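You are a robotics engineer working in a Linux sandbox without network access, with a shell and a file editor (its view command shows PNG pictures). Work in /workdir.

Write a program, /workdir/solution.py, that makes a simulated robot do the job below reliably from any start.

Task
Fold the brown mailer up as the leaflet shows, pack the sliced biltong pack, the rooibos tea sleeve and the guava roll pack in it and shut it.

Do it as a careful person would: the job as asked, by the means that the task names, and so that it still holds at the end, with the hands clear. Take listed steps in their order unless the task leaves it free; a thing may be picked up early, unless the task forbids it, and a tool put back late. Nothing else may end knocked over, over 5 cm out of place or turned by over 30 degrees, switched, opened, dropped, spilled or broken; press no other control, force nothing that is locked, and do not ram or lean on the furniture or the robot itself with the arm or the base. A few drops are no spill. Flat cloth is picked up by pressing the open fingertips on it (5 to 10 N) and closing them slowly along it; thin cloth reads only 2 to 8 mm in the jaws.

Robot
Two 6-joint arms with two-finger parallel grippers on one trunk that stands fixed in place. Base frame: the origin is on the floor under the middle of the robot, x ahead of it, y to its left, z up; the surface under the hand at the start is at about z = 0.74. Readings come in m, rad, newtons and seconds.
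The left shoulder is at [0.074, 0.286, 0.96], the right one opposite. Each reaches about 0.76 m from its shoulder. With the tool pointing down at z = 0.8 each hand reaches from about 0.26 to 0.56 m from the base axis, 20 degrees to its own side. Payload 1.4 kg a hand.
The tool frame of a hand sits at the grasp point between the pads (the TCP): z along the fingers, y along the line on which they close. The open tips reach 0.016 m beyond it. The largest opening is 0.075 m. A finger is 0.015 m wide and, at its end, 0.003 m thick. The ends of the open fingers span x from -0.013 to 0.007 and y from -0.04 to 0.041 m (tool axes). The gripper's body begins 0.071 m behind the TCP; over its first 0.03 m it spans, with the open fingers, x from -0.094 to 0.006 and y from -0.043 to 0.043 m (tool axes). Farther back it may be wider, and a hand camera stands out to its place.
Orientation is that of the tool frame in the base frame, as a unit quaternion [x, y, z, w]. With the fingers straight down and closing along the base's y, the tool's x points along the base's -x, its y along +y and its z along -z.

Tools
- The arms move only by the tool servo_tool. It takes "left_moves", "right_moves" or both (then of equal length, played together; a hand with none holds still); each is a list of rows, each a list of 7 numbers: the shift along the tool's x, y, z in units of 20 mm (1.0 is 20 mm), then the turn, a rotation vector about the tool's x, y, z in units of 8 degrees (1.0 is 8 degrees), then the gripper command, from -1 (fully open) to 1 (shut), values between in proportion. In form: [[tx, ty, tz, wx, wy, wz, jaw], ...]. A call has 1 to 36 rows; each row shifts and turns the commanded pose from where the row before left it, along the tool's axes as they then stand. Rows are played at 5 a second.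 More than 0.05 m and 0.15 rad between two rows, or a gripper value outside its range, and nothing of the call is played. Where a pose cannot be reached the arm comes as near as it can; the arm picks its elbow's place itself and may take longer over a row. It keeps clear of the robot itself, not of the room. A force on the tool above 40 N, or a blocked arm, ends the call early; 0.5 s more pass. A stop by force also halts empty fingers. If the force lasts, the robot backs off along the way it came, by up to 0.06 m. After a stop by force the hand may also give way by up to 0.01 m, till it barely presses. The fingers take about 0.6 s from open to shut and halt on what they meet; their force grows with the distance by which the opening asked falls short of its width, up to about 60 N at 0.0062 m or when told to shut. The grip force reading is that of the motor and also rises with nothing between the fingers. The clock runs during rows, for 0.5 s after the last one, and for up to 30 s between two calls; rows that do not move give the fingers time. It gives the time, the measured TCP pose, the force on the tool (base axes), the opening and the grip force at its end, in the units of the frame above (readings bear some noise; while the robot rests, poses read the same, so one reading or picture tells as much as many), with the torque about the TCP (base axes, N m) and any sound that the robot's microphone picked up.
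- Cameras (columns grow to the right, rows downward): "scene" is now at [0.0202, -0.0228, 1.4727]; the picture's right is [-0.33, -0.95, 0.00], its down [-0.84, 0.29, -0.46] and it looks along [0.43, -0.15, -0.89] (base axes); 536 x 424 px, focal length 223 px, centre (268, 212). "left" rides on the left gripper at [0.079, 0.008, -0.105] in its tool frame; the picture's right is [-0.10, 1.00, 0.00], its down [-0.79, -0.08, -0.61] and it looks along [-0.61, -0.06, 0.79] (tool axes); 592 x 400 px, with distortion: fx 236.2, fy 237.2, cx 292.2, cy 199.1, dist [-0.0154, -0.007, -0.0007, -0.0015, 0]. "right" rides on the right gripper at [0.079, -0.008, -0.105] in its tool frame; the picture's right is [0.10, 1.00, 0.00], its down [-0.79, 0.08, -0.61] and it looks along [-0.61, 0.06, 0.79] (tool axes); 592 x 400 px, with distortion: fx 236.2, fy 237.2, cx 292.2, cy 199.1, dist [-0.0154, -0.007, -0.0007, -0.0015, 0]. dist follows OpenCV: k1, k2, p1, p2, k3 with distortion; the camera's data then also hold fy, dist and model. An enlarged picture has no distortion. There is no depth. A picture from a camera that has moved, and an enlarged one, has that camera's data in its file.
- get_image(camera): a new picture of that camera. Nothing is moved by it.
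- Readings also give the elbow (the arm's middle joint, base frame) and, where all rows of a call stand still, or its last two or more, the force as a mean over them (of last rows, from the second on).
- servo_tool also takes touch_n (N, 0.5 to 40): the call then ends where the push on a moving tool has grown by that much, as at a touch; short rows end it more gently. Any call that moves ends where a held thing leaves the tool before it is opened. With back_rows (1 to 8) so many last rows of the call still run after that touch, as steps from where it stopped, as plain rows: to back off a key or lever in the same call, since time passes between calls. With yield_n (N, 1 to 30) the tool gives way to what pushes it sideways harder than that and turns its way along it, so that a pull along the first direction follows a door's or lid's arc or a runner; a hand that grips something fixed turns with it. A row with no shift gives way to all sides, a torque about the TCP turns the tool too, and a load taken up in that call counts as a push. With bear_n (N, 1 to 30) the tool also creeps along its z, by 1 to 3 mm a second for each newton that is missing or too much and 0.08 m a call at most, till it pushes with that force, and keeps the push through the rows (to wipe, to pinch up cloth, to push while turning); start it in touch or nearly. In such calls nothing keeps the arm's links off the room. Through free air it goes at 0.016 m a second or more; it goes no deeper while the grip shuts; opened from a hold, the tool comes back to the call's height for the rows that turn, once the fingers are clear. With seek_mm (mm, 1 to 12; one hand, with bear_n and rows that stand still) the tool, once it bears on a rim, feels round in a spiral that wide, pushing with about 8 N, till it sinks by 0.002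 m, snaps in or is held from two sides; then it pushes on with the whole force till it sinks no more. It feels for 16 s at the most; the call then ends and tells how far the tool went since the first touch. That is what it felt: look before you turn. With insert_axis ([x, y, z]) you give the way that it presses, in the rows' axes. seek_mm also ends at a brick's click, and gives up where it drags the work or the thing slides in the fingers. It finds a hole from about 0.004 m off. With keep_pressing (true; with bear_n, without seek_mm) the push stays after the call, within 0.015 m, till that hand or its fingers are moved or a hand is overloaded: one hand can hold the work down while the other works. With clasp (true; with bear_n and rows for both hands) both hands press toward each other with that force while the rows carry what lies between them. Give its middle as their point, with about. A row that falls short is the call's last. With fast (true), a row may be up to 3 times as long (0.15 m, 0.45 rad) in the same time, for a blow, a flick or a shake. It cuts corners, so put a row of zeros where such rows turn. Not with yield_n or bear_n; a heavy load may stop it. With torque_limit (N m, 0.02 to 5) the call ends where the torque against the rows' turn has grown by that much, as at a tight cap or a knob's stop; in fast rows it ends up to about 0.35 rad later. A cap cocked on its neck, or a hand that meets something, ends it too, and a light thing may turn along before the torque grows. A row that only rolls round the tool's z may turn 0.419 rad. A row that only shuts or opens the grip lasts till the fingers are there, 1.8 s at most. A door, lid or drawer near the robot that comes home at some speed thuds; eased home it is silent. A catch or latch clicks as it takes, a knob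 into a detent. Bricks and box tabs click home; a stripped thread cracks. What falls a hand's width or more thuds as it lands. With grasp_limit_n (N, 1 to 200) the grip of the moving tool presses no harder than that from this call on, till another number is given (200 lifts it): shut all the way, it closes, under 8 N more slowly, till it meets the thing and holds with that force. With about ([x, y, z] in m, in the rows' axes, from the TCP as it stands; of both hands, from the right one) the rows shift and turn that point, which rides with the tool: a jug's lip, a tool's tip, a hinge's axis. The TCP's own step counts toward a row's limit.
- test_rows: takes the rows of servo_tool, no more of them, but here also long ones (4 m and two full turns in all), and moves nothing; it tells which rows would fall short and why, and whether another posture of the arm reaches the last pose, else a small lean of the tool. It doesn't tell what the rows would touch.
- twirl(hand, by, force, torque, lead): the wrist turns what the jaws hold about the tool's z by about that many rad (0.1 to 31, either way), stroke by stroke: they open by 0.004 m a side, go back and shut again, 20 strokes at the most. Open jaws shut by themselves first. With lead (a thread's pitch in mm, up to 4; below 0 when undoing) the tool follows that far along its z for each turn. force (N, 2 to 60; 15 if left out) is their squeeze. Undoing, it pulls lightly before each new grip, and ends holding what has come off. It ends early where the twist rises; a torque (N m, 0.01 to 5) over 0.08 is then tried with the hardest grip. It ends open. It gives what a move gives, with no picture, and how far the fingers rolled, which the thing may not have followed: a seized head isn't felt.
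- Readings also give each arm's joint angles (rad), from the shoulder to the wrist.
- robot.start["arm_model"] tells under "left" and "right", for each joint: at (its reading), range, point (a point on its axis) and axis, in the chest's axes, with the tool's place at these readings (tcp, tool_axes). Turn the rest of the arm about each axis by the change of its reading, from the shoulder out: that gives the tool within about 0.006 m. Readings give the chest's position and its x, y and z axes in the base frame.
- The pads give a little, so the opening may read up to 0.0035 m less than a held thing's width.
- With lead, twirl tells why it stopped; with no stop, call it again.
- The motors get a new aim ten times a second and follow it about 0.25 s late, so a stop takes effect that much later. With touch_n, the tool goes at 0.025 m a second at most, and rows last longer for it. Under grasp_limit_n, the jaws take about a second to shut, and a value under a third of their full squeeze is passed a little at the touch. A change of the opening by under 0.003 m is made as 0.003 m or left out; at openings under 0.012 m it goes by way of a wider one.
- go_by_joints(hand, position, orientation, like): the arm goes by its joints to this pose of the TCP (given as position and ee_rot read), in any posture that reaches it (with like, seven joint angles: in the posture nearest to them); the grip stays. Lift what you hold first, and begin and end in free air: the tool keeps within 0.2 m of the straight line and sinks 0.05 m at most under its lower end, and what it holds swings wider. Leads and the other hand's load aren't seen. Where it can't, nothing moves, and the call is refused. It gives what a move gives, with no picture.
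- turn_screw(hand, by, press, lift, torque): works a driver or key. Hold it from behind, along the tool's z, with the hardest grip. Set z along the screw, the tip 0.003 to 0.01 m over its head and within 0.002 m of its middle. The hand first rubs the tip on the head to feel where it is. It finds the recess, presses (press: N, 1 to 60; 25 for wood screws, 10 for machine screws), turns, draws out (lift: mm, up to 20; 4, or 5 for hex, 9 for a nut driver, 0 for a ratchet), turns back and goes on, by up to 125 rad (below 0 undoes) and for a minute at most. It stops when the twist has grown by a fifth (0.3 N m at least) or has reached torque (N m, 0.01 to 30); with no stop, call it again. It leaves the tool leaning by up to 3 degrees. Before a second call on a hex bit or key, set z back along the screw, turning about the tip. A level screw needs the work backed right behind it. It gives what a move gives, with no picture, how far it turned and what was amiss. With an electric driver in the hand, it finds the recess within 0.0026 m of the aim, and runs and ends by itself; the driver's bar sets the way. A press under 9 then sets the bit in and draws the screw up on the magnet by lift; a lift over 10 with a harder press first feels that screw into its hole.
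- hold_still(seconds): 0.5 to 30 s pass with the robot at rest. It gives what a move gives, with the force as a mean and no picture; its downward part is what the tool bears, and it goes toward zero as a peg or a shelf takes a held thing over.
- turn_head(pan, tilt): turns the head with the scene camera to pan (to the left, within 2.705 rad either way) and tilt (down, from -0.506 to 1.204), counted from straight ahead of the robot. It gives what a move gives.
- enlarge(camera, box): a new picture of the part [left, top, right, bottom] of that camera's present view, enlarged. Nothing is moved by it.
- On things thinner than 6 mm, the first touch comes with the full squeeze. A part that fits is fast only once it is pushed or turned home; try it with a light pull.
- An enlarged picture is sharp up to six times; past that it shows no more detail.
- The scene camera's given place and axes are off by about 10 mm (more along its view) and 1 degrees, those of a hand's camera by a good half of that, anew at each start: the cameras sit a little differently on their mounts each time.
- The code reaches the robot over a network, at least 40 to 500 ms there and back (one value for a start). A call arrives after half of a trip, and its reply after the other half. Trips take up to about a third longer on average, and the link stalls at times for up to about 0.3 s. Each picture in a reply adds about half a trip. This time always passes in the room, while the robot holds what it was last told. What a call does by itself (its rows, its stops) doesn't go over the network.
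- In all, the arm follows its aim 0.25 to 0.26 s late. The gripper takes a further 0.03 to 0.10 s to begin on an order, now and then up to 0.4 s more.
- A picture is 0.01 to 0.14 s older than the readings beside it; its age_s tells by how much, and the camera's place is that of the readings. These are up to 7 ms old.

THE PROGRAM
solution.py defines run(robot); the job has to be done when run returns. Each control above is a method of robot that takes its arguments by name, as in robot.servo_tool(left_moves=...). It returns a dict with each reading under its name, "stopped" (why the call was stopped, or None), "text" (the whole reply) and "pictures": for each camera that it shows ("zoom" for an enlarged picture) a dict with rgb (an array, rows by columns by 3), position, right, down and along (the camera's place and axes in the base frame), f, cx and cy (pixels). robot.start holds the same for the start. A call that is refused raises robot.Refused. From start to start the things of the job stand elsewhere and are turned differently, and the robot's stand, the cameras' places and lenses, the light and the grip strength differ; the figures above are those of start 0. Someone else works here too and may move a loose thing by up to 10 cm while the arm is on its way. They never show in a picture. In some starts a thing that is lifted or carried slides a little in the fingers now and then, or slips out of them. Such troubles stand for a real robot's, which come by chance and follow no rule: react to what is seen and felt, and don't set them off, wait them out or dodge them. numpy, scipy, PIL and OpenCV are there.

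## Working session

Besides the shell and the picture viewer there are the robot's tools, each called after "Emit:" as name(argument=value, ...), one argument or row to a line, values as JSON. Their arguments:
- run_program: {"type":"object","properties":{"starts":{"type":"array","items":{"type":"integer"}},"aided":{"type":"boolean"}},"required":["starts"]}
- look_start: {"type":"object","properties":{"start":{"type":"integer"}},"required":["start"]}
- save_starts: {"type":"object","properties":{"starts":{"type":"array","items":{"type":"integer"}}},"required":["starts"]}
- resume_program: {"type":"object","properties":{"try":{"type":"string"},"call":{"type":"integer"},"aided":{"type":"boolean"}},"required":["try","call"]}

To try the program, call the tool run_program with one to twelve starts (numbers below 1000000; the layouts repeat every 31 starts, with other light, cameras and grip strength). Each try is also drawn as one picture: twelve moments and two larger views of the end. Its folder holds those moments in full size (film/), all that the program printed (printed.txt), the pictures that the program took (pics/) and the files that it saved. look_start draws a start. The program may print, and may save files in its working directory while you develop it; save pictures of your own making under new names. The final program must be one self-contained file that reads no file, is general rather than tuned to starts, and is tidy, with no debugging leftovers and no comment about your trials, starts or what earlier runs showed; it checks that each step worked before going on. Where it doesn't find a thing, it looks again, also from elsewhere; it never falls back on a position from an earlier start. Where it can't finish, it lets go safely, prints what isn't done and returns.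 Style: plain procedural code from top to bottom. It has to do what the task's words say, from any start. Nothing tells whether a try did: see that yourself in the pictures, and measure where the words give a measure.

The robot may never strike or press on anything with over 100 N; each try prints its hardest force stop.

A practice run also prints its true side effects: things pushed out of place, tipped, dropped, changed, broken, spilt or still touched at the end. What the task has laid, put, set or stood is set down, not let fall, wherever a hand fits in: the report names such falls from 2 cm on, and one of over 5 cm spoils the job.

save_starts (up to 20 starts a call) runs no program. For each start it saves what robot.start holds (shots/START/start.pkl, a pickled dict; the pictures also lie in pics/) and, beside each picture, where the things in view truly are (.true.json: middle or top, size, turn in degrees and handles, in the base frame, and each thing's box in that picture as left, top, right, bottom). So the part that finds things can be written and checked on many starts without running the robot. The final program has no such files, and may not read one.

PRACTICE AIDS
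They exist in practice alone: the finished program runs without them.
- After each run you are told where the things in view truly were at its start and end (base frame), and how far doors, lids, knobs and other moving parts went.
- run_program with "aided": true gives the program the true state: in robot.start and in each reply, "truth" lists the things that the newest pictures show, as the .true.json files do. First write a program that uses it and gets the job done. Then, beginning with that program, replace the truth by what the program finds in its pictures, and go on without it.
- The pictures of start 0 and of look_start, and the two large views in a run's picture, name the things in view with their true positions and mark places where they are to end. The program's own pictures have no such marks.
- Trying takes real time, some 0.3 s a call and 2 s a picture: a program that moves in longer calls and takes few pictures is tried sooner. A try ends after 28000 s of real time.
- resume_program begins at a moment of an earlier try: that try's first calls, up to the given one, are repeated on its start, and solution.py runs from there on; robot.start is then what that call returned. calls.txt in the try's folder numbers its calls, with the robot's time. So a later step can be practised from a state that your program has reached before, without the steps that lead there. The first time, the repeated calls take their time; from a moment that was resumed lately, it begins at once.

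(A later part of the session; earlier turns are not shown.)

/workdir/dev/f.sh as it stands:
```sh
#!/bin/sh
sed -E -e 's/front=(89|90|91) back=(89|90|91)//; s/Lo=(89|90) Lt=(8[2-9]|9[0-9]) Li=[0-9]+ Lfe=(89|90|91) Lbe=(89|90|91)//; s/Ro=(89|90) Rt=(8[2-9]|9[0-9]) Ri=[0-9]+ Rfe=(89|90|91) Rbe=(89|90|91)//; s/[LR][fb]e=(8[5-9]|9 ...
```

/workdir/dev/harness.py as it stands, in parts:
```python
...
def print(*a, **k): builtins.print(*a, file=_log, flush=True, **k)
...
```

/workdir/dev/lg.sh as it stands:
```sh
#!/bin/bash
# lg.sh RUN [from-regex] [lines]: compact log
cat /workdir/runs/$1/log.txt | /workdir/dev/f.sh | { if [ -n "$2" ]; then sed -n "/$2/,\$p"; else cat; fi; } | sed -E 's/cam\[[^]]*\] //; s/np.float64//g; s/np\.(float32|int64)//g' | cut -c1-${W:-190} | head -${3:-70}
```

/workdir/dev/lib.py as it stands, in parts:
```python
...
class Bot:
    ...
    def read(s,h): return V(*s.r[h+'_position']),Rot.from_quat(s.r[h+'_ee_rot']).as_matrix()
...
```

Emit:
run_program(
  starts=[2,7,9,28,0,11,12,13],
  aided=true,
)

```text
start 2: the program ran to its end; ended at 665 s after 330 calls; force stops 0; side effects: none; picture: runs/088_start2/film.png
truly, at the start (base frame, m): brown mailer middle [0.361, 0.014, 0.741], turned -107.0 degrees; sliced biltong pack middle [0.558, 0.387, 0.748], turned -91.0 degrees; brown mailer inside top [0.365, 0.013, 0.743], turned -107.0 degrees; rooibos tea sleeve middle [0.556, -0.289, 0.749], turned -100.0 degrees; guava roll pack middle [0.405, -0.294, 0.748], turned 154.0 degrees; brown mailer right outer wall middle [0.321, -0.12, 0.741], turned to -0.0 degrees (shut 90.0, open 0.0); brown mailer right wall top middle [0.31, -0.158, 0.741], turned to 0.0 degrees (shut 90.0, open 0.0); brown mailer right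 inner wall middle [0.299, -0.196, 0.741], turned to 0.0 degrees (shut 90.0, open 0.0); brown mailer right front ear middle [0.232, -0.081, 0.741], turned to -0.0 degrees (shut 90.0, open 0.0); brown mailer right back ear middle [0.417, -0.136, 0.741], turned to 0.0 degrees (shut 90.0, open 0.0); brown mailer front wall middle [0.267, 0.042, 0.741], turned to 0.0 degrees (shut 90.0, open 0.0); brown mailer left front ear middle [0.305, 0.164, 0.741], turned to -0.0 degrees (shut 90.0, open 0.0); brown mailer back wall middle [0.455, -0.014, 0.741], turned to -0.0 degrees (shut 90.0, open 0.0); brown mailer left outer wall middle [0.401, 0.149, 0.741], turned to 0.0 degrees (shut 90.0, open 0.0); brown mailer right lid wing middle [0.513, -0.156, 0.741], turned to 0.0 degrees (shut 90.0, open 0.0); brown mailer left wall top middle [0.412, 0.187, 0.741], turned to 0.0 degrees (shut 90.0, open 0.0)
truly, at the end (base frame, m): brown mailer left wall top middle [0.392, 0.088, 0.814], turned to 92.2 degrees (shut 90.0, open 0.0); brown mailer right wall top middle [0.413, -0.111, 0.814], turned to 91.6 degrees (shut 90.0, open 0.0); brown mailer left front ear middle [0.358, 0.085, 0.777], turned to 89.6 degrees (shut 90.0, open 0.0); brown mailer left outer wall middle [0.392, 0.092, 0.778], turned to 89.6 degrees (shut 90.0, open 0.0); brown mailer left lid wing middle [0.395, 0.076, 0.785], turned to 99.3 degrees (shut 90.0, open 0.0); brown mailer left inner wall middle [0.393, 0.084, 0.778], turned to 87.2 degrees (shut 90.0, open 0.0); brown mailer right outer wall middle [0.414, -0.114, 0.778], turned to 89.6 degrees (shut 90.0, open 0.0); brown mailer right lid wing middle [0.413, -0.098, 0.785], turned to 99.1 degrees (shut 90.0, open 0.0); brown mailer right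 inner wall middle [0.413, -0.107, 0.778], turned to 87.8 degrees (shut 90.0, open 0.0); brown mailer lid middle [0.403, -0.011, 0.812], turned to 91.3 degrees (shut 90.0, open 0.0); brown mailer front wall middle [0.341, -0.018, 0.778], turned to 89.3 degrees (shut 90.0, open 0.0); brown mailer tuck flap middle [0.344, -0.018, 0.777], turned to 88.4 degrees (shut 90.0, open 0.0); brown mailer back wall middle [0.463, -0.005, 0.778], turned to 91.0 degrees (shut 90.0, open 0.0)
truly, parts that move: brown mailer right outer wall turns from 90 (shut) to 0 (open) degrees: -0 at the start, -0 to 90.3 on the way, 89.6 at the end; brown mailer right wall top turns from 90 (shut) to 0 (open) degrees: 0 at the start, 0 to 94.1 on the way, 91.6 at the end; brown mailer right inner wall turns from 90 (shut) to 0 (open) degrees: 0 at the start, 0 to 110.4 on the way, 87.8 at the end; brown mailer right front ear turns from 90 (shut) to 0 (open) degrees: -0 at the start, -77.1 to 172.1 on the way, 89.6 at the end; brown mailer right back ear turns from 90 (shut) to 0 (open) degrees: 0 at the start, 0 to 172 on the way, 89.6 at the end; brown mailer front wall turns from 90 (shut) to 0 (open) degrees: 0 at the start, 0 to 160.9 on the way, 89.3 at the end; brown mailer left front ear turns from 90 (shut) to 0 (open) degrees: -0 at the start, -77.1 to 172 on the way, 89.6 at the end; brown mailer back wall turns from 90 (shut) to 0 (open) degrees: -0 at the start, -0 to 91.1 on the way, 91 at the end

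start 7: the program ran to its end; ended at 664 s after 321 calls; force stops 0; side effects: none; picture: runs/088_start7/film.png
truly, at the start (base frame, m): brown mailer middle [0.253, -0.046, 0.741], turned -85.0 degrees; sliced biltong pack middle [0.499, 0.287, 0.748], turned 8.0 degrees; brown mailer inside top [0.257, -0.046, 0.743], turned -85.0 degrees; rooibos tea sleeve middle [0.469, -0.277, 0.749], turned 167.0 degrees; guava roll pack middle [0.306, -0.37, 0.748], turned -74.0 degrees; brown mailer right inner wall middle [0.272, -0.264, 0.741], turned to 0.0 degrees (shut 90.0, open 0.0); brown mailer left outer wall middle [0.241, 0.094, 0.741], turned to 0.0 degrees (shut 90.0, open 0.0); brown mailer right wall top middle [0.268, -0.225, 0.741], turned to 0.0 degrees (shut 90.0, open 0.0); brown mailer left back ear middle [0.338, 0.09, 0.741], turned to 0.0 degrees (shut 90.0, open 0.0); brown mailer back wall middle [0.351, -0.037, 0.741], turned to -0.0 degrees (shut 90.0, open 0.0); brown mailer left wall top middle [0.237, 0.133, 0.741], turned to 0.0 degrees (shut 90.0, open 0.0); brown mailer right outer wall middle [0.265, -0.185, 0.741], turned to -0.0 degrees (shut 90.0, open 0.0); brown mailer right back ear middle [0.36, -0.165, 0.741], turned to 0.0 degrees (shut 90.0, open 0.0); brown mailer left front ear middle [0.145, 0.073, 0.741], turned to -0.0 degrees (shut 90.0, open 0.0); brown mailer left inner wall middle [0.234, 0.172, 0.741], turned to 0.0 degrees (shut 90.0, open 0.0); brown mailer front wall middle [0.155, -0.054, 0.741], turned to 0.0 degrees (shut 90.0, open 0.0)
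truly, at the end (base frame, m): brown mailer middle [0.403, -0.008, 0.741], turned -90.0 degrees; brown mailer right wall top middle [0.403, -0.108, 0.814], turned to 92.8 degrees (shut 90.0, open 0.0); brown mailer left wall top middle [0.403, 0.092, 0.815], turned to 88.7 degrees (shut 90.0, open 0.0); brown mailer right front ear middle [0.369, -0.108, 0.777], turned to 89.6 degrees (shut 90.0, open 0.0); brown mailer left front ear middle [0.369, 0.092, 0.777], turned to 89.6 degrees (shut 90.0, open 0.0); brown mailer right outer wall middle [0.403, -0.112, 0.778], turned to 89.6 degrees (shut 90.0, open 0.0); brown mailer right lid wing middle [0.405, -0.096, 0.785], turned to 99.4 degrees (shut 90.0, open 0.0); brown mailer left outer wall middle [0.403, 0.095, 0.778], turned to 89.6 degrees (shut 90.0, open 0.0); brown mailer left lid wing middle [0.404, 0.08, 0.785], turned to 98.3 degrees (shut 90.0, open 0.0); brown mailer right inner wall middle [0.403, -0.105, 0.778], turned to 86.6 degrees (shut 90.0, open 0.0); brown mailer left inner wall middle [0.403, 0.088, 0.779], turned to 90.7 degrees (shut 90.0, open 0.0); brown mailer lid middle [0.403, -0.008, 0.812], turned to 91.3 degrees (shut 90.0, open 0.0); brown mailer front wall middle [0.341, -0.008, 0.778], turned to 89.4 degrees (shut 90.0, open 0.0); brown mailer tuck flap middle [0.344, -0.008, 0.777], turned to 88.3 degrees (shut 90.0, open 0.0); brown mailer back wall middle [0.464, -0.008, 0.778], turned to 90.9 degrees (shut 90.0, open 0.0); leaflet middle [0.748, -0.312, 0.873], turned -76.0 degrees
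truly, parts that move: brown mailer right inner wall turns from 90 (shut) to 0 (open) degrees: 0 at the start, 0 to 110.5 on the way, 86.6 at the end; brown mailer left outer wall turns from 90 (shut) to 0 (open) degrees: 0 at the start, 0 to 90.2 on the way, 89.6 at the end; brown mailer right wall top turns from 90 (shut) to 0 (open) degrees: 0 at the start, 0 to 98.3 on the way, 92.8 at the end; brown mailer left back ear turns from 90 (shut) to 0 (open) degrees: 0 at the start, 0 to 172 on the way, 89.6 at the end; brown mailer back wall turns from 90 (shut) to 0 (open) degrees: -0 at the start, -0 to 91 on the way, 90.9 at the end; brown mailer left wall top turns from 90 (shut) to 0 (open) degrees: 0 at the start, 0 to 98.2 on the way, 88.7 at the end; brown mailer right outer wall turns from 90 (shut) to 0 (open) degrees: -0 at the start, -0 to 90.1 on the way, 89.6 at the end; brown mailer right back ear turns from 90 (shut) to 0 (open) degrees: 0 at the start, 0 to 172 on the way, 89.6 at the end

start 9: the program ran to its end; ended at 593 s after 299 calls; force stops 0; side effects: none; picture: runs/088_start9/film.png
truly, at the start (base frame, m): brown mailer middle [0.289, -0.123, 0.741], turned -102.0 degrees; sliced biltong pack middle [0.356, 0.348, 0.748], turned 42.0 degrees; brown mailer inside top [0.293, -0.124, 0.743], turned -102.0 degrees; rooibos tea sleeve middle [0.552, -0.387, 0.749], turned -5.0 degrees; guava roll pack middle [0.41, -0.477, 0.748], turned -50.0 degrees; brown mailer left outer wall middle [0.318, 0.014, 0.741], turned to 0.0 degrees (shut 90.0, open 0.0); brown mailer left front ear middle [0.221, 0.022, 0.741], turned to -0.0 degrees (shut 90.0, open 0.0); brown mailer left wall top middle [0.327, 0.053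, 0.741], turned to 0.0 degrees (shut 90.0, open 0.0); brown mailer left inner wall middle [0.335, 0.091, 0.741], turned to 0.0 degrees (shut 90.0, open 0.0); brown mailer left back ear middle [0.41, -0.019, 0.741], turned to 0.0 degrees (shut 90.0, open 0.0); brown mailer front wall middle [0.193, -0.102, 0.741], turned to 0.0 degrees (shut 90.0, open 0.0); brown mailer back wall middle [0.385, -0.144, 0.741], turned to -0.0 degrees (shut 90.0, open 0.0); brown mailer right inner wall middle [0.242, -0.337, 0.741], turned to 0.0 degrees (shut 90.0, open 0.0); brown mailer left lid wing middle [0.504, -0.047, 0.741], turned to 0.0 degrees (shut 90.0, open 0.0); brown mailer right wall top middle [0.251, -0.299, 0.741], turned to 0.0 degrees (shut 90.0, open 0.0); brown mailer right front ear middle [0.167, -0.227, 0.741], turned to -0.0 degrees (shut 90.0, open 0.0)
truly, at the end (base frame, m): brown mailer right wall top middle [0.401, -0.106, 0.815], turned to 90.2 degrees (shut 90.0, open 0.0); brown mailer left wall top middle [0.397, 0.094, 0.815], turned to 87.7 degrees (shut 90.0, open 0.0); brown mailer right front ear middle [0.367, -0.107, 0.777], turned to 89.8 degrees (shut 90.0, open 0.0); brown mailer right outer wall middle [0.401, -0.11, 0.778], turned to 89.6 degrees (shut 90.0, open 0.0); brown mailer right lid wing middle [0.403, -0.094, 0.785], turned to 99.3 degrees (shut 90.0, open 0.0); brown mailer left front ear middle [0.363, 0.093, 0.777], turned to 89.6 degrees (shut 90.0, open 0.0); brown mailer right inner wall middle [0.401, -0.102, 0.779], turned to 89.2 degrees (shut 90.0, open 0.0); brown mailer left outer wall middle [0.397, 0.097, 0.778], turned to 89.6 degrees (shut 90.0, open 0.0); brown mailer left lid wing middle [0.399, 0.082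, 0.785], turned to 99.0 degrees (shut 90.0, open 0.0); brown mailer left inner wall middle [0.397, 0.09, 0.779], turned to 91.7 degrees (shut 90.0, open 0.0); brown mailer lid middle [0.4, -0.006, 0.812], turned to 91.4 degrees (shut 90.0, open 0.0); brown mailer front wall middle [0.337, -0.007, 0.778], turned to 89.3 degrees (shut 90.0, open 0.0); brown mailer tuck flap middle [0.34, -0.007, 0.777], turned to 88.2 degrees (shut 90.0, open 0.0); brown mailer back wall middle [0.46, -0.005, 0.778], turned to 90.8 degrees (shut 90.0, open 0.0)
truly, parts that move: brown mailer left outer wall turns from 90 (shut) to 0 (open) degrees: 0 at the start, 0 to 90.3 on the way, 89.6 at the end; brown mailer left front ear turns from 90 (shut) to 0 (open) degrees: -0 at the start, -77.2 to 172 on the way, 89.6 at the end; brown mailer left wall top turns from 90 (shut) to 0 (open) degrees: 0 at the start, 0 to 97.4 on the way, 87.7 at the end; brown mailer left inner wall turns from 90 (shut) to 0 (open) degrees: 0 at the start, -0.1 to 111.5 on the way, 91.7 at the end; brown mailer left back ear turns from 90 (shut) to 0 (open) degrees: 0 at the start, 0 to 172 on the way, 89.6 at the end; brown mailer front wall turns from 90 (shut) to 0 (open) degrees: 0 at the start, 0 to 160.9 on the way, 89.3 at the end; brown mailer back wall turns from 90 (shut) to 0 (open) degrees: -0 at the start, -0 to 91.1 on the way, 90.8 at the end; brown mailer right inner wall turns from 90 (shut) to 0 (open) degrees: 0 at the start, 0 to 110.7 on the way, 89.2 at the end

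start 28: the program ran to its end; ended at 601 s after 298 calls; force stops 0; side effects: none; picture: runs/088_start28/film.png
truly, at the start (base frame, m): brown mailer middle [0.298, 0.025, 0.741], turned -99.0 degrees; sliced biltong pack middle [0.547, 0.372, 0.748], turned 175.0 degrees; brown mailer inside top [0.302, 0.024, 0.743], turned -99.0 degrees; rooibos tea sleeve middle [0.553, -0.378, 0.749], turned 57.0 degrees; guava roll pack middle [0.405, -0.347, 0.748], turned 118.0 degrees; brown mailer left outer wall middle [0.319, 0.163, 0.741], turned to 0.0 degrees (shut 90.0, open 0.0); brown mailer right inner wall middle [0.264, -0.191, 0.741], turned to 0.0 degrees (shut 90.0, open 0.0); brown mailer right wall top middle [0.27, -0.153, 0.741], turned to 0.0 degrees (shut 90.0, open 0.0); brown mailer left back ear middle [0.413, 0.136, 0.741], turned to 0.0 degrees (shut 90.0, open 0.0); brown mailer back wall middle [0.395, 0.01, 0.741], turned to -0.0 degrees (shut 90.0, open 0.0); brown mailer right back ear middle [0.374, -0.116, 0.741], turned to 0.0 degrees (shut 90.0, open 0.0); brown mailer left wall top middle [0.326, 0.203, 0.741], turned to 0.0 degrees (shut 90.0, open 0.0); brown mailer right outer wall middle [0.276, -0.113, 0.741], turned to -0.0 degrees (shut 90.0, open 0.0); brown mailer left front ear middle [0.222, 0.166, 0.741], turned to -0.0 degrees (shut 90.0, open 0.0); brown mailer front wall middle [0.201, 0.04, 0.741], turned to 0.0 degrees (shut 90.0, open 0.0); brown mailer left inner wall middle [0.332, 0.242, 0.741], turned to 0.0 degrees (shut 90.0, open 0.0)
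truly, at the end (base frame, m): brown mailer middle [0.413, -0.015, 0.741], turned -89.0 degrees; brown mailer left wall top middle [0.412, 0.086, 0.815], turned to 81.8 degrees (shut 90.0, open 0.0); brown mailer right wall top middle [0.415, -0.115, 0.814], turned to 93.3 degrees (shut 90.0, open 0.0); brown mailer left lid wing middle [0.414, 0.074, 0.785], turned to 97.6 degrees (shut 90.0, open 0.0); brown mailer left outer wall middle [0.412, 0.089, 0.778], turned to 89.7 degrees (shut 90.0, open 0.0); brown mailer left inner wall middle [0.412, 0.082, 0.779], turned to 97.6 degrees (shut 90.0, open 0.0); brown mailer right outer wall middle [0.415, -0.118, 0.778], turned to 89.6 degrees (shut 90.0, open 0.0); brown mailer right lid wing middle [0.416, -0.102, 0.785], turned to 99.2 degrees (shut 90.0, open 0.0); brown mailer right inner wall middle [0.415, -0.111, 0.778], turned to 86.2 degrees (shut 90.0, open 0.0); brown mailer lid middle [0.414, -0.015, 0.812], turned to 91.3 degrees (shut 90.0, open 0.0); brown mailer front wall middle [0.352, -0.015, 0.778], turned to 89.3 degrees (shut 90.0, open 0.0); brown mailer tuck flap middle [0.355, -0.015, 0.777], turned to 88.3 degrees (shut 90.0, open 0.0); brown mailer back wall middle [0.474, -0.014, 0.778], turned to 90.9 degrees (shut 90.0, open 0.0); leaflet middle [0.764, -0.265, 0.873], turned -84.0 degrees
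truly, parts that move: brown mailer left outer wall turns from 90 (shut) to 0 (open) degrees: 0 at the start, 0 to 90.3 on the way, 89.7 at the end; brown mailer right inner wall turns from 90 (shut) to 0 (open) degrees: 0 at the start, 0 to 110.7 on the way, 86.2 at the end; brown mailer right wall top turns from 90 (shut) to 0 (open) degrees: 0 at the start, 0 to 98.2 on the way, 93.3 at the end; brown mailer left back ear turns from 90 (shut) to 0 (open) degrees: 0 at the start, 0 to 172 on the way, 89.6 at the end; brown mailer back wall turns from 90 (shut) to 0 (open) degrees: -0 at the start, -0 to 91.1 on the way, 90.9 at the end; brown mailer right back ear turns from 90 (shut) to 0 (open) degrees: 0 at the start, 0 to 172 on the way, 89.6 at the end; brown mailer left wall top turns from 90 (shut) to 0 (open) degrees: 0 at the start, 0 to 98.9 on the way, 81.8 at the end; brown mailer right outer wall turns from 90 (shut) to 0 (open) degrees: -0 at the start, -0 to 90.3 on the way, 89.6 at the end

start 0: the program ran to its end; ended at 676 s after 326 calls; force stops 0; side effects: none; picture: runs/088_start0/film.png
truly, at the start (base frame, m): brown mailer middle [0.308, -0.052, 0.741], turned -102.0 degrees; sliced biltong pack middle [0.455, 0.271, 0.748], turned 92.0 degrees; brown mailer inside top [0.312, -0.053, 0.743], turned -102.0 degrees; rooibos tea sleeve middle [0.233, -0.474, 0.749], turned -103.0 degrees; guava roll pack middle [0.523, -0.303, 0.748], turned 61.0 degrees; brown mailer left front ear middle [0.24, 0.093, 0.741], turned to -0.0 degrees (shut 90.0, open 0.0); brown mailer left outer wall middle [0.338, 0.085, 0.741], turned to 0.0 degrees (shut 90.0, open 0.0); brown mailer left wall top middle [0.346, 0.124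, 0.741], turned to 0.0 degrees (shut 90.0, open 0.0); brown mailer front wall middle [0.212, -0.032, 0.741], turned to 0.0 degrees (shut 90.0, open 0.0); brown mailer left inner wall middle [0.354, 0.162, 0.741], turned to 0.0 degrees (shut 90.0, open 0.0); brown mailer left back ear middle [0.429, 0.052, 0.741], turned to 0.0 degrees (shut 90.0, open 0.0); brown mailer right inner wall middle [0.261, -0.266, 0.741], turned to 0.0 degrees (shut 90.0, open 0.0); brown mailer right wall top middle [0.27, -0.228, 0.741], turned to 0.0 degrees (shut 90.0, open 0.0); brown mailer back wall middle [0.404, -0.073, 0.741], turned to -0.0 degrees (shut 90.0, open 0.0); brown mailer right outer wall middle [0.278, -0.189, 0.741], turned to -0.0 degrees (shut 90.0, open 0.0); brown mailer right back ear middle [0.375, -0.197, 0.741], turned to 0.0 degrees (shut 90.0, open 0.0)
truly, at the end (base frame, m): brown mailer middle [0.411, 0.004, 0.741], turned -89.0 degrees; brown mailer left wall top middle [0.408, 0.104, 0.815], turned to 89.9 degrees (shut 90.0, open 0.0); brown mailer right wall top middle [0.413, -0.096, 0.814], turned to 92.4 degrees (shut 90.0, open 0.0); brown mailer left front ear middle [0.374, 0.104, 0.777], turned to 89.6 degrees (shut 90.0, open 0.0); brown mailer right front ear middle [0.379, -0.097, 0.777], turned to 89.7 degrees (shut 90.0, open 0.0); brown mailer left outer wall middle [0.408, 0.108, 0.778], turned to 89.6 degrees (shut 90.0, open 0.0); brown mailer left lid wing middle [0.41, 0.092, 0.785], turned to 99.1 degrees (shut 90.0, open 0.0); brown mailer left inner wall middle [0.408, 0.101, 0.779], turned to 89.5 degrees (shut 90.0, open 0.0); brown mailer right outer wall middle [0.413, -0.099, 0.778], turned to 89.6 degrees (shut 90.0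, open 0.0); brown mailer right lid wing middle [0.414, -0.083, 0.785], turned to 99.4 degrees (shut 90.0, open 0.0); brown mailer right inner wall middle [0.413, -0.092, 0.778], turned to 87.0 degrees (shut 90.0, open 0.0); brown mailer lid middle [0.411, 0.004, 0.812], turned to 91.3 degrees (shut 90.0, open 0.0); brown mailer front wall middle [0.349, 0.003, 0.778], turned to 89.3 degrees (shut 90.0, open 0.0); brown mailer tuck flap middle [0.352, 0.003, 0.777], turned to 88.3 degrees (shut 90.0, open 0.0); brown mailer back wall middle [0.471, 0.006, 0.778], turned to 90.9 degrees (shut 90.0, open 0.0)
truly, parts that move: brown mailer left front ear turns from 90 (shut) to 0 (open) degrees: -0 at the start, -77.3 to 172 on the way, 89.6 at the end; brown mailer left outer wall turns from 90 (shut) to 0 (open) degrees: 0 at the start, 0 to 90.3 on the way, 89.6 at the end; brown mailer left wall top turns from 90 (shut) to 0 (open) degrees: 0 at the start, 0 to 98.7 on the way, 89.9 at the end; brown mailer front wall turns from 90 (shut) to 0 (open) degrees: 0 at the start, 0 to 161 on the way, 89.3 at the end; brown mailer left inner wall turns from 90 (shut) to 0 (open) degrees: 0 at the start, 0 to 111.4 on the way, 89.5 at the end; brown mailer left back ear turns from 90 (shut) to 0 (open) degrees: 0 at the start, 0 to 172 on the way, 89.6 at the end; brown mailer right inner wall turns from 90 (shut) to 0 (open) degrees: 0 at the start, 0 to 112.7 on the way, 87 at the end; brown mailer right wall top turns from 90 (shut) to 0 (open) degrees: 0 at the start, 0 to 98.5 on the way, 92.4 at the end

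start 11: the program ran to its end; ended at 616 s after 299 calls; force stops 0; side effects: none; picture: runs/088_start11/film.png
truly, at the start (base frame, m): brown mailer middle [0.275, -0.123, 0.741], turned -67.0 degrees; sliced biltong pack middle [0.461, 0.26, 0.748], turned -170.0 degrees; brown mailer inside top [0.279, -0.121, 0.743], turned -67.0 degrees; rooibos tea sleeve middle [0.515, -0.447, 0.749], turned 170.0 degrees; guava roll pack middle [0.243, -0.427, 0.748], turned 123.0 degrees; brown mailer left back ear middle [0.314, 0.033, 0.741], turned to 0.0 degrees (shut 90.0, open 0.0); brown mailer left outer wall middle [0.22, 0.006, 0.741], turned to 0.0 degrees (shut 90.0, open 0.0); brown mailer left wall top middle [0.205, 0.043, 0.741], turned to 0.0 degrees (shut 90.0, open 0.0); brown mailer left inner wall middle [0.189, 0.079, 0.741], turned to 0.0 degrees (shut 90.0, open 0.0); brown mailer back wall middle [0.365, -0.084, 0.741], turned to -0.0 degrees (shut 90.0, open 0.0); brown mailer right front ear middle [0.236, -0.278, 0.741], turned to -0.0 degrees (shut 90.0, open 0.0); brown mailer left lid wing middle [0.407, 0.063, 0.741], turned to 0.0 degrees (shut 90.0, open 0.0); brown mailer right outer wall middle [0.33, -0.251, 0.741], turned to -0.0 degrees (shut 90.0, open 0.0); brown mailer right wall top middle [0.346, -0.288, 0.741], turned to 0.0 degrees (shut 90.0, open 0.0); brown mailer left front ear middle [0.136, -0.043, 0.741], turned to -0.0 degrees (shut 90.0, open 0.0); brown mailer right inner wall middle [0.361, -0.324, 0.741], turned to 0.0 degrees (shut 90.0, open 0.0)
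truly, at the end (base frame, m): brown mailer left wall top middle [0.393, 0.099, 0.815], turned to 89.9 degrees (shut 90.0, open 0.0); brown mailer right wall top middle [0.396, -0.102, 0.815], turned to 90.0 degrees (shut 90.0, open 0.0); brown mailer left outer wall middle [0.393, 0.102, 0.778], turned to 89.6 degrees (shut 90.0, open 0.0); brown mailer right outer wall middle [0.396, -0.105, 0.778], turned to 89.6 degrees (shut 90.0, open 0.0); brown mailer left lid wing middle [0.395, 0.086, 0.785], turned to 99.2 degrees (shut 90.0, open 0.0); brown mailer right lid wing middle [0.397, -0.089, 0.785], turned to 99.4 degrees (shut 90.0, open 0.0); brown mailer left inner wall middle [0.393, 0.095, 0.779], turned to 89.5 degrees (shut 90.0, open 0.0); brown mailer right inner wall middle [0.396, -0.098, 0.779], turned to 89.5 degrees (shut 90.0, open 0.0); brown mailer lid middle [0.395, -0.002, 0.812], turned to 91.4 degrees (shut 90.0, open 0.0); brown mailer front wall middle [0.333, -0.002, 0.778], turned to 89.3 degrees (shut 90.0, open 0.0); brown mailer tuck flap middle [0.336, -0.002, 0.777], turned to 88.3 degrees (shut 90.0, open 0.0); brown mailer back wall middle [0.455, -0.001, 0.778], turned to 90.8 degrees (shut 90.0, open 0.0)
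truly, parts that move: brown mailer left back ear turns from 90 (shut) to 0 (open) degrees: 0 at the start, 0 to 172 on the way, 89.6 at the end; brown mailer left outer wall turns from 90 (shut) to 0 (open) degrees: 0 at the start, 0 to 90.3 on the way, 89.6 at the end; brown mailer left wall top turns from 90 (shut) to 0 (open) degrees: 0 at the start, 0 to 98.4 on the way, 89.9 at the end; brown mailer left inner wall turns from 90 (shut) to 0 (open) degrees: 0 at the start, -0.1 to 110.2 on the way, 89.5 at the end; brown mailer back wall turns from 90 (shut) to 0 (open) degrees: -0 at the start, -0 to 91 on the way, 90.8 at the end; brown mailer right front ear turns from 90 (shut) to 0 (open) degrees: -0 at the start, -77.4 to 172 on the way, 89.8 at the end; brown mailer left lid wing turns from 90 (shut) to 0 (open) degrees: 0 at the start, -1.7 to 172 on the way, 99.2 at the end; brown mailer right outer wall turns from 90 (shut) to 0 (open) degrees: -0 at the start, -0 to 90.3 on the way, 89.6 at the end

start 12: the program ran to its end; ended at 599 s after 263 calls; force stops 0; side effects: none; picture: runs/088_start12/film.png
truly, at the start (base frame, m): brown mailer middle [0.461, -0.057, 0.741], turned 61.0 degrees; sliced biltong pack middle [0.308, 0.228, 0.748], turned 31.0 degrees; brown mailer inside top [0.458, -0.055, 0.743], turned 61.0 degrees; rooibos tea sleeve middle [0.495, -0.388, 0.749], turned 152.0 degrees; guava roll pack middle [0.286, -0.487, 0.748], turned 118.0 degrees; brown mailer lid middle [0.292, 0.037, 0.741], turned to -0.0 degrees (shut 90.0, open 0.0); brown mailer left lid wing middle [0.233, -0.067, 0.741], turned to 0.0 degrees (shut 90.0, open 0.0); brown mailer tuck flap middle [0.211, 0.083, 0.741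], turned to -0.0 degrees (shut 90.0, open 0.0); brown mailer back wall middle [0.376, -0.01, 0.741], turned to -0.0 degrees (shut 90.0, open 0.0); brown mailer left back ear middle [0.315, -0.122, 0.741], turned to 0.0 degrees (shut 90.0, open 0.0); brown mailer right lid wing middle [0.35, 0.142, 0.741], turned to 0.0 degrees (shut 90.0, open 0.0); brown mailer left inner wall middle [0.355, -0.249, 0.741], turned to 0.0 degrees (shut 90.0, open 0.0); brown mailer left wall top middle [0.374, -0.214, 0.741], turned to 0.0 degrees (shut 90.0, open 0.0); brown mailer right back ear middle [0.439, 0.101, 0.741], turned to 0.0 degrees (shut 90.0, open 0.0); brown mailer left outer wall middle [0.393, -0.18, 0.741], turned to 0.0 degrees (shut 90.0, open 0.0); brown mailer left front ear middle [0.484, -0.216, 0.741], turned to -0.0 degrees (shut 90.0, open 0.0)
truly, at the end (base frame, m): brown mailer middle [0.395, -0.001, 0.742], turned -84.0 degrees; sliced biltong pack middle [0.353, 0.433, 0.748], turned 31.0 degrees; brown mailer inside top [0.399, -0.001, 0.743], turned -84.0 degrees; rooibos tea sleeve middle [0.495, -0.388, 0.749], turned 152.0 degrees; guava roll pack middle [0.286, -0.487, 0.748], turned 118.0 degrees; brown mailer left inner wall middle [0.373, 0.216, 0.752], turned to 2.9 degrees (shut 90.0, open 0.0); brown mailer right wall top middle [0.41, -0.15, 0.801], turned to 38.8 degrees (shut 90.0, open 0.0); brown mailer right inner wall middle [0.407, -0.117, 0.817], turned to 70.1 degrees (shut 90.0, open 0.0); brown mailer left wall top middle [0.377, 0.178, 0.742], turned to 11.1 degrees (shut 90.0, open 0.0); brown mailer right outer wall middle [0.408, -0.127, 0.77], turned to 50.5 degrees (shut 90.0, open 0.0); brown mailer right front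 ear middle [0.373, -0.104, 0.776], turned to 89.5 degrees (shut 90.0, open 0.0); brown mailer left outer wall middle [0.381, 0.138, 0.742], turned to 0.1 degrees (shut 90.0, open 0.0); brown mailer left front ear middle [0.353, 0.094, 0.776], turned to 91.8 degrees (shut 90.0, open 0.0); brown mailer left back ear middle [0.453, 0.109, 0.786], turned to 81.3 degrees (shut 90.0, open 0.0); brown mailer left lid wing middle [0.541, 0.134, 0.832], turned to -1.1 degrees (shut 90.0, open 0.0); brown mailer right back ear middle [0.473, -0.094, 0.786], turned to 89.0 degrees (shut 90.0, open 0.0)
truly, parts that move: brown mailer lid turns from 90 (shut) to 0 (open) degrees: -0 at the start, -10.2 to 0.1 on the way, 0.1 at the end; brown mailer left lid wing turns from 90 (shut) to 0 (open) degrees: 0 at the start, -5.2 to 0.3 on the way, -1.1 at the end; brown mailer tuck flap turns from 90 (shut) to 0 (open) degrees: -0 at the start, -0 to 0.3 on the way, 0.3 at the end; brown mailer back wall turns from 90 (shut) to 0 (open) degrees: -0 at the start, -0 to 91.2 on the way, 43 at the end; brown mailer left back ear turns from 90 (shut) to 0 (open) degrees: 0 at the start, 0 to 172 on the way, 81.3 at the end; brown mailer right lid wing turns from 90 (shut) to 0 (open) degrees: 0 at the start, 0 to 0.5 on the way, 0.3 at the end; brown mailer left inner wall turns from 90 (shut) to 0 (open) degrees: 0 at the start, 0 to 17.7 on the way, 2.9 at the end; brown mailer left wall top turns from 90 (shut) to 0 (open) degrees: 0 at the start, 0 to 34.6 on the way, 11.1 at the end

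start 13: the program ran to its end; ended at 592 s after 300 calls; force stops 0; side effects: none; picture: runs/088_start13/film.png
truly, at the start (base frame, m): brown mailer middle [0.302, -0.104, 0.741], turned -75.0 degrees; sliced biltong pack middle [0.481, 0.413, 0.748], turned -61.0 degrees; brown mailer inside top [0.305, -0.103, 0.743], turned -75.0 degrees; rooibos tea sleeve middle [0.462, -0.472, 0.749], turned -4.0 degrees; guava roll pack middle [0.229, -0.426, 0.748], turned 118.0 degrees; brown mailer left outer wall middle [0.266, 0.032, 0.741], turned to 0.0 degrees (shut 90.0, open 0.0); brown mailer right inner wall middle [0.357, -0.316, 0.741], turned to 0.0 degrees (shut 90.0, open 0.0); brown mailer right wall top middle [0.347, -0.278, 0.741], turned to 0.0 degrees (shut 90.0, open 0.0); brown mailer left wall top middle [0.256, 0.07, 0.741], turned to 0.0 degrees (shut 90.0, open 0.0); brown mailer right outer wall middle [0.337, -0.239, 0.741], turned to -0.0 degrees (shut 90.0, open 0.0); brown mailer right front ear middle [0.24, -0.252, 0.741], turned to -0.0 degrees (shut 90.0, open 0.0); brown mailer left front ear middle [0.176, -0.005, 0.741], turned to -0.0 degrees (shut 90.0, open 0.0); brown mailer left inner wall middle [0.246, 0.108, 0.741], turned to 0.0 degrees (shut 90.0, open 0.0); brown mailer left back ear middle [0.363, 0.044, 0.741], turned to 0.0 degrees (shut 90.0, open 0.0); brown mailer front wall middle [0.207, -0.128, 0.741], turned to 0.0 degrees (shut 90.0, open 0.0); brown mailer right back ear middle [0.427, -0.203, 0.741], turned to 0.0 degrees (shut 90.0, open 0.0)
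truly, at the end (base frame, m): brown mailer left wall top middle [0.402, 0.094, 0.814], turned to 92.3 degrees (shut 90.0, open 0.0); brown mailer right wall top middle [0.406, -0.107, 0.814], turned to 92.3 degrees (shut 90.0, open 0.0); brown mailer left outer wall middle [0.402, 0.097, 0.778], turned to 89.6 degrees (shut 90.0, open 0.0); brown mailer left lid wing middle [0.404, 0.081, 0.785], turned to 99.1 degrees (shut 90.0, open 0.0); brown mailer left inner wall middle [0.402, 0.09, 0.778], turned to 87.2 degrees (shut 90.0, open 0.0); brown mailer right front ear middle [0.372, -0.107, 0.777], turned to 89.6 degrees (shut 90.0, open 0.0); brown mailer right outer wall middle [0.406, -0.11, 0.778], turned to 89.6 degrees (shut 90.0, open 0.0); brown mailer right lid wing middle [0.407, -0.094, 0.785], turned to 99.1 degrees (shut 90.0, open 0.0); brown mailer right inner wall middle [0.406, -0.103, 0.778], turned to 87.1 degrees (shut 90.0, open 0.0); brown mailer lid middle [0.404, -0.006, 0.812], turned to 91.3 degrees (shut 90.0, open 0.0); brown mailer front wall middle [0.342, -0.008, 0.778], turned to 89.4 degrees (shut 90.0, open 0.0); brown mailer tuck flap middle [0.345, -0.008, 0.777], turned to 88.4 degrees (shut 90.0, open 0.0); brown mailer back wall middle [0.465, -0.005, 0.778], turned to 91.0 degrees (shut 90.0, open 0.0); leaflet middle [0.673, -0.458, 0.873], turned -84.0 degrees
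truly, parts that move: brown mailer left outer wall turns from 90 (shut) to 0 (open) degrees: 0 at the start, 0 to 90.3 on the way, 89.6 at the end; brown mailer right inner wall turns from 90 (shut) to 0 (open) degrees: 0 at the start, 0 to 113.2 on the way, 87.1 at the end; brown mailer right wall top turns from 90 (shut) to 0 (open) degrees: 0 at the start, 0 to 98.4 on the way, 92.3 at the end; brown mailer left wall top turns from 90 (shut) to 0 (open) degrees: 0 at the start, 0 to 99.1 on the way, 92.3 at the end; brown mailer right outer wall turns from 90 (shut) to 0 (open) degrees: -0 at the start, -0 to 90.3 on the way, 89.6 at the end; brown mailer right front ear turns from 90 (shut) to 0 (open) degrees: -0 at the start, -77.5 to 172.1 on the way, 89.6 at the end; brown mailer left front ear turns from 90 (shut) to 0 (open) degrees: -0 at the start, -77.5 to 172.1 on the way, 89.6 at the end; brown mailer left inner wall turns from 90 (shut) to 0 (open) degrees: 0 at the start, 0 to 109.4 on the way, 87.2 at the end
```

```bash
cd /workdir; grep -a 'GIVE\|ALL DONE' runs/088_*/log.txt; W=250 dev/lg.sh 088_start12 "checkpoint.*fold_front_ears" 50
```

```text
runs/088_start0/log.txt:ALL DONE
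runs/088_start11/log.txt:ALL DONE
runs/088_start12/log.txt:GIVE UP the right side could not be locked
runs/088_start13/log.txt:ALL DONE
runs/088_start2/log.txt:ALL DONE
runs/088_start28/log.txt:ALL DONE
runs/088_start7/log.txt:ALL DONE
runs/088_start9/log.txt:ALL DONE
== checkpoint 162 fold_front_ears t=370
[166] pinched (358,1,-90.5) front=90 back=13 Lt=11 Li=3 Lfe=94 Rt=12 Ri=3 Rfe=102 | r tip[101.4 86.1 26.7] e[-0.8 -0.3 0. ] F[-0.5 0.1 0.1] w2.1
[167] turned (358,1,-90.5) front=90 back=48 Lt=11 Li=3 Lfe=94 Rt=12 Ri=3 Rfe=102 | l tip[-45. -67.3 32. ] e[-1. 2.7 -2. ] F[-0.8 -0.7 9.4] w2.1 | r tip[102.5 64.9 38.5] e[ 0.1 -1.1 -0.6] F[-1.1 1.1 6.1] w2.1
[168] left off (358,1,-90.5) front=90 back=48 Lt=11 Li=3 Lfe=94 Rt=12 Ri=3 Rfe=102 
 look [] card 865 bare 0.002
 obs[170] s ok 1229/1402 box[ 0.2 -0.8 -0.3] back=47 Lt=11 Li=3 Lfe=94 Rt=12 Ri=3 
 obs[170] l ok 431/772 box[ 0.1 -0. -0. ] Lt=11 Li=3 Lfe=94 Rt=12 Ri=3 
 ERR [-5.5 -3.6 -0. ] Rfe:93/102
 settle [-4.5 2. -5.3 0.6 1.1 0.2]
[175] pinched (358,1,-90.6) front=90 back=48 Lt=11 Li=3 Lfe=94 Rt=12 Ri=3 Rfe=102 | l tip[-96.7 58.1 38.5] e[1. 2. 5.2] F[-0.5 -2.2 4. ] w2.1
[177] turned (360,1,-89.5) lid=-10 Lt=11 Li=3 Lfe=94 Lw=-2 Rt=12 Ri=3 Rfe=102 | l tip[-97. 32.2 31.3] e[-1.4 -1.8 1.6] F[ 0.6 -0. 3.5] w2.1 | r tip[102.6 31.7 83. ] e[-0.5 1. -1.3] F[-0.6 1.9 -0.5] w36.0
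[179] carried (406,2,-89.1) lid=-10 Lt=11 Li=3 Lfe=94 Lw=-2 Rt=12 Ri=3 Rfe=102 
 look [] card 846 bare 0.021
 obs[181] s ok 1288/1458 box[ 3.8 -1.2 1. ] back=90 lid=-10 Lt=11 Li=3 Lfe=94 Rt=12 Ri=3 
 obs[181] r ok 470/722 box[-0.1 0. -0. ] Lt=11 Li=3 Lfe=94 Rt=12 Ri=3 
 ERR [-7.3 -3.2 0.1] Rfe:93/102
== checkpoint 181 raise_back_wall t=397
[184] raised (406,2,-89.0) lid=-10 Lt=11 Li=3 Lfe=94 Lw=-2 Ro=75 Rt=52 Ri=15 Rfe=102 | r tip[103. 3.4 92.5] e[-1.2 -1.2 -0.2] F[ 1.9 -2.4 1.5] w73.8
[185] rolled (407,2,-88.6) lid=-10 Lt=11 Li=3 Lfe=94 Lw=-2 Ro=89 Rt=65 Ri=97 | l tip[-98.6 28.8 28.2] e[-1.1 -0.6 -1.7] F[ 0.1 -0.9 15.6] w2.1 | r tip[92.9 5. 28.3] e[-0.3 -0. -0.9] F[0.4 0.1 0.8] w26.9
[186] squeezed (407,3,-88.9) lid=-10 Lt=11 Li=3 Lfe=94 Lw=-2 Ro=90 Rt=64 Ri=116 | r tip[103. 6.4 27.5] e[-0.9 -1. 0.5] F[-2.5 2.5 -1.7] w8.4
[189] slid (407,3,-88.6) lid=-10 Lt=11 Li=3 Lfe=94 Lw=-2 Ro=90 Rt=68 Ri=112 | r tip[107.9 4.4 17. ] e[ 3.8 -2.5 5.1] F[ 2.8 -5.8 30.8] w9.1
[190] loose (407,3,-88.6) lid=-10 Lt=11 Li=3 Lfe=94 Lw=-2 Ro=90 Rt=70 Ri=106 | r tip[105.7 5.3 17. ] e[ 1.7 -1.6 5. ] F[ 2.8 -6.1 31.1] w13.3
[193] slid (407,3,-88.6) lid=-10 Lt=11 Li=3 Lfe=94 Lw=-2 Ro=90 Rt=70 Ri=110 | r tip[108. 4.6 16.8] e[ 4. -2.3 4.8] F[ 2. -3.9 28.7] w8.8
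[194] loose (407,3,-88.6) lid=-10 Lt=11 Li=3 Lfe=94 Lw=-2 Ro=90 Rt=70 Ri=109 | r tip[106.4 4.6 16.4] e[ 2.5 -2.3 4.5] F[ 1.5 -4.1 28.4] w12.9
[197] slid (408,3,-88.6) lid=-10 Lt=11 Li=3 Lfe=94 Lw=-2 Ro=90 Rt=69 Ri=111 | r tip[107. 3.3 16.6] e[ 3. -2.6 4.6] F[ 3.1 -5.4 30. ] w8.8
[198] loose (408,3,-88.6) lid=-10 Lt=11 Li=3 Lfe=94 Lw=-2 Ro=90 Rt=70 Ri=107 | r tip[106.5 3.6 16.2] e[ 2.6 -2.3 4.2] F[ 1.9 -4.2 29.1] w12.9
[199] backed off (401,-26,-90.4) tilt(6, 12) lid=-9 Lo=6 Lt=11 Li=3 Lfe=94 Lw=-2 Ro=90 Rt=32 Ri=63 
 look [-242, -145, 54, 43, -101] card 743 bare 0.070
 obs[201] s BAD 441/1289 box[ 0.7 -5.7 -1. ] Lt=11 Li=3 Lfe=94 Ro=34 Rt=35 Ri=20 
 obs[201] r ok 288/502 box[-6.4 1.7 -0.9] Lt=11 Li=3 Lfe=94 Ro=33 Rt=30 Ri=15 
 ERR [-8.7 26.5 0.5] Lo:-0/6 Ro:33/90 Ri:15/63
[204] raised (402,-25,-90.0) tilt(6, 11) lid=-9 Lo=6 Lt=11 Li=3 Lfe=94 Lw=-2 Ro=83 Rt=37 Ri=65 | r tip[78.6 -0.9 86. ] e[ 5.1 -3.2 -4.6] F[ 1.9 -2.9 0.7] w73.8
[205] rolled (403,-4,-91.6) tilt(1, 1) lid=-9 Lt=11 Li=3 Lfe=94 Lw=-2 Ro=90 Rt=56 Ri=104 | l tip[-99.4 29. 27.8] e[ 5.3 0.8 -2.1] F[ 2.7 -0.9 11.6] w2.1 | r tip[90. -0.6 22.4] e[ 4.3 -6. -6.6] F[ 1.6 -2. 1.6] w30.8
[206] squeezed (404,-1,-91.4) lid=-9 Lt=11 Li=3 Lfe=94 Lw=-2 Ro=90 Rt=62 Ri=117 | r tip[102.5 1.5 22.3] e[ 4.3 -5.1 -4.4] F[-4.2 4.1 -2.4] w8.4
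[209] slid (406,-1,-90.0) lid=-9 Lt=11 Li=3 Lfe=94 Lw=-2 Ro=90 Rt=64 Ri=115 | r tip[105.4 -2.1 17.4] e[ 6.9 -4.3 5.5] F[ 4.9 -6.3 34. ] w8.4
[210] loose (406,-1,-90.0) lid=-9 Lt=11 Li=3 Lfe=94 Lw=-2 Ro=90 Rt=70 Ri=107 | r tip[104.7 -1.9 16.7] e[ 6.2 -4.1 4.8] F[ 3.7 -5.6 31.6] w12.9
[213] slid (407,-1,-90.0) lid=-9 Lt=11 Li=3 Lfe=94 Lw=-2 Ro=90 Rt=68 Ri=112 | r tip[107.2 -2.7 16.4] e[ 8.6 -3.9 4.5] F[ 3.6 -4.2 28.9] w8.8
[214] loose (407,-1,-90.0) lid=-9 Lt=11 Li=3 Lfe=94 Lw=-2 Ro=90 Rt=70 Ri=107 | r tip[106.1 -2.8 15.8] e[ 7.5 -4.1 3.9] F[ 2.1 -2.5 29.3] w12.9
[217] slid (407,-1,-89.8) lid=-9 Lt=11 Li=3 Lfe=94 Lw=-2 Ro=90 Rt=68 Ri=112 | r tip[105.8 -1.7 17.1] e[ 7.2 -2.6 5.2] F[ 4.4 -5.7 30.2] w8.8
[218] loose (407,-1,-89.8) lid=-9 Lt=11 Li=3 Lfe=94 Lw=-2 Ro=90 Rt=70 Ri=108 | r tip[105.1 -2.5 15.9] e[ 6.6 -3.4 4. ] F[ 2.3 -4.2 30.4] w12.9
[219] backed off (400,-25,-90.9) tilt(6, 12) lid=-8 Lo=6 Lt=11 Li=3 Lfe=94 Lw=-2 Ro=90 Rt=29 Ri=56 
 look [-247, -148, 63, 50, -96] card 736 bare 0.077
 obs[221] s BAD 446/1328 box[ 6.5 -6. -0.6] Lt=11 Li=3 Lfe=94 Ro=34 Rt=35 Ri=19 
 obs[221] r ok 279/497 box[ 0.4 0.5 -0.3] Lt=11 Li=3 Lfe=94 Ro=33 Rt=30 Ri=15 
 ERR [-7.4 26. 0.7] Lo:-0/6 Ro:33/90 Ri:15/56
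[224] raised (401,-24,-91.0) tilt(6, 11) lid=-8 Lo=6 Lt=11 Li=3 Lfe=94 Lw=-2 Ro=85 Rt=36 Ri=66 | r tip[77.1 2.2 86.1] e[ 2.9 -2.2 -4.7] F[ 2.6 -1.3 0.6] w73.8
[225] rolled (402,-3,-92.2) tilt(1, 1) lid=-8 Lt=11 Li=3 Lfe=94 Lw=-2 Ro=90 Rt=56 Ri=104 | l tip[-98.8 29.4 27.7] e[ 5.1 1.2 -2.2] F[ 1. -1.3 12.5] w2.1 | r tip[90.5 1.1 22.1] e[ 4.3 -6. -6.7] F[ 3.4 -2.1 1.9] w31.1
[226] squeezed (403,0,-92.2) lid=-8 Lt=11 Li=3 Lfe=94 Lw=-2 Ro=90 Rt=62 Ri=118 | r tip[102. 3.1 21.5] e[ 3.2 -5.5 -5.2] F[-1.4 2.3 0. ] w8.4
[229] slid (406,0,-90.6) lid=-8 Lt=11 Li=3 Lfe=94 Lw=-2 Ro=90 Rt=64 Ri=116 | r tip[106.9 -2.8 16. ] e[ 7.7 -5.7 4.2] F[ 2.7 -4.3 31. ] w8.4
[230] loose (406,0,-90.6) lid=-8 Lt=11 Li=3 Lfe=94 Lw=-2 Ro=90 Rt=70 Ri=107 | r tip[105.7 -2.2 15.4] e[ 6.6 -5.2 3.6] F[ 3.2 -3.2 30.7] w12.9
```

```bash
cd /workdir && cat > dev/sum.py <<'E'
"""counts of logged steps which differ from the plain run"""
import sys,re,glob,collections
for d in sorted(glob.glob('/workdir/runs/'+sys.argv[1]+'_*')):
    L=open(d+'/log.txt',errors='ignore').read().split('\n')
    c=collections.Counter(m.group(1) for l in L if (m:=re.match(r'\[\d+\] ([a-z0-9 ]*?) ?\(',l)))
    base={'start':1,'square':3,'down':7,'pressed':6,'lifted':4,'let go':2,'left back ear':1,'right back ear':1,'side':2,'pinched':7,'turned':3,'back':1,'carried':3,'rest':1,'under':1,'held':1,'stage 1':1,'stage 2':1,'front':1,'swept':4,'nipped':2,'left front ear':1,'right front ear':1,'left off':2,'raised':2,'rolled':2,'squeezed':2,'slid':2,'tops':1,'free':2,'gripped':3,'over':4,'out':3,'flap held':2,'left wing':1,'right wing':1,'weight':1,'bent':1,'forward':1,'off':2,'half':1,'stop':1,'pushed':1,'edge':1,'in':1,'opened':1,'looked':2,'shut':1,'end':1}
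    done=any('ALL DONE' in l for l in L)
    extra={k:v-base.get(k,0) for k,v in c.items() if v>base.get(k,0)}
    stops=[re.sub(r'stopped in row \d+ ','',l.strip())[:70] for l in L if l.startswith('  ![') and 'None' not in l[:16]]
    bare=[float(m.group(1)) for l in L if (m:=re.search(r'bare ([\d.]+)',l))]
    print(d.split('/')[-1],'DONE' if done else [l for l in L if 'GIVE' in l],extra,'IK',sum(l.startswith('  IK') for l in L),'BAD',sum(' BAD ' in l for l in L),'bare',sorted(bare)[-2:],stops)
E
python dev/sum.py 088
```

```text
088_start0 DONE {'dragged': 2, 'raised': 1, 'rolled': 1, 'squeezed': 1, 'slid': 5, 'loose': 7, 'backed off': 1} IK 1 BAD 3 bare [0.026, 0.036] ['![307] (right hand): the held thing left the tool; the commanded pose ']
088_start11 DONE {'dragged': 3, 'loose': 1} IK 2 BAD 2 bare [0.042, 0.075] []
088_start12 ['GIVE UP the right side could not be locked'] {'dragged': 7, 'raised': 2, 'rolled': 2, 'squeezed': 2, 'slid': 10, 'loose': 12, 'backed off': 4, 'gave up': 1} IK 2 BAD 3 bare [0.073, 0.077] []
088_start13 DONE {'dragged': 3, 'slid': 1, 'loose': 2} IK 1 BAD 6 bare [0.026, 0.081] ['![283] (right hand): the held thing left the tool; the commanded pose ']
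088_start2 DONE {'dragged': 2, 'raised': 1, 'rolled': 1, 'squeezed': 1, 'backed off': 1, 'over': 1, 'off': 1, 'half': 1, 'stop': 1, 'pushed': 1, 'edge': 1, 'in': 1, 'opened': 1, 'looked': 1} IK 1 BAD 3 bare [0.045, 0.105] []
088_start28 DONE {'dragged': 2, 'loose': 1} IK 1 BAD 4 bare [0.047, 0.063] ['![281] (right hand): the held thing left the tool; the commanded pose ']
088_start7 DONE {'dragged': 3, 'gripped': 1} IK 1 BAD 3 bare [0.048, 0.064] ['![209] (left hand): the held thing left the tool; the commanded pose i']
088_start9 DONE {'dragged': 3, 'slid': 1, 'loose': 1} IK 4 BAD 0 bare [0.04, 0.065] []
```

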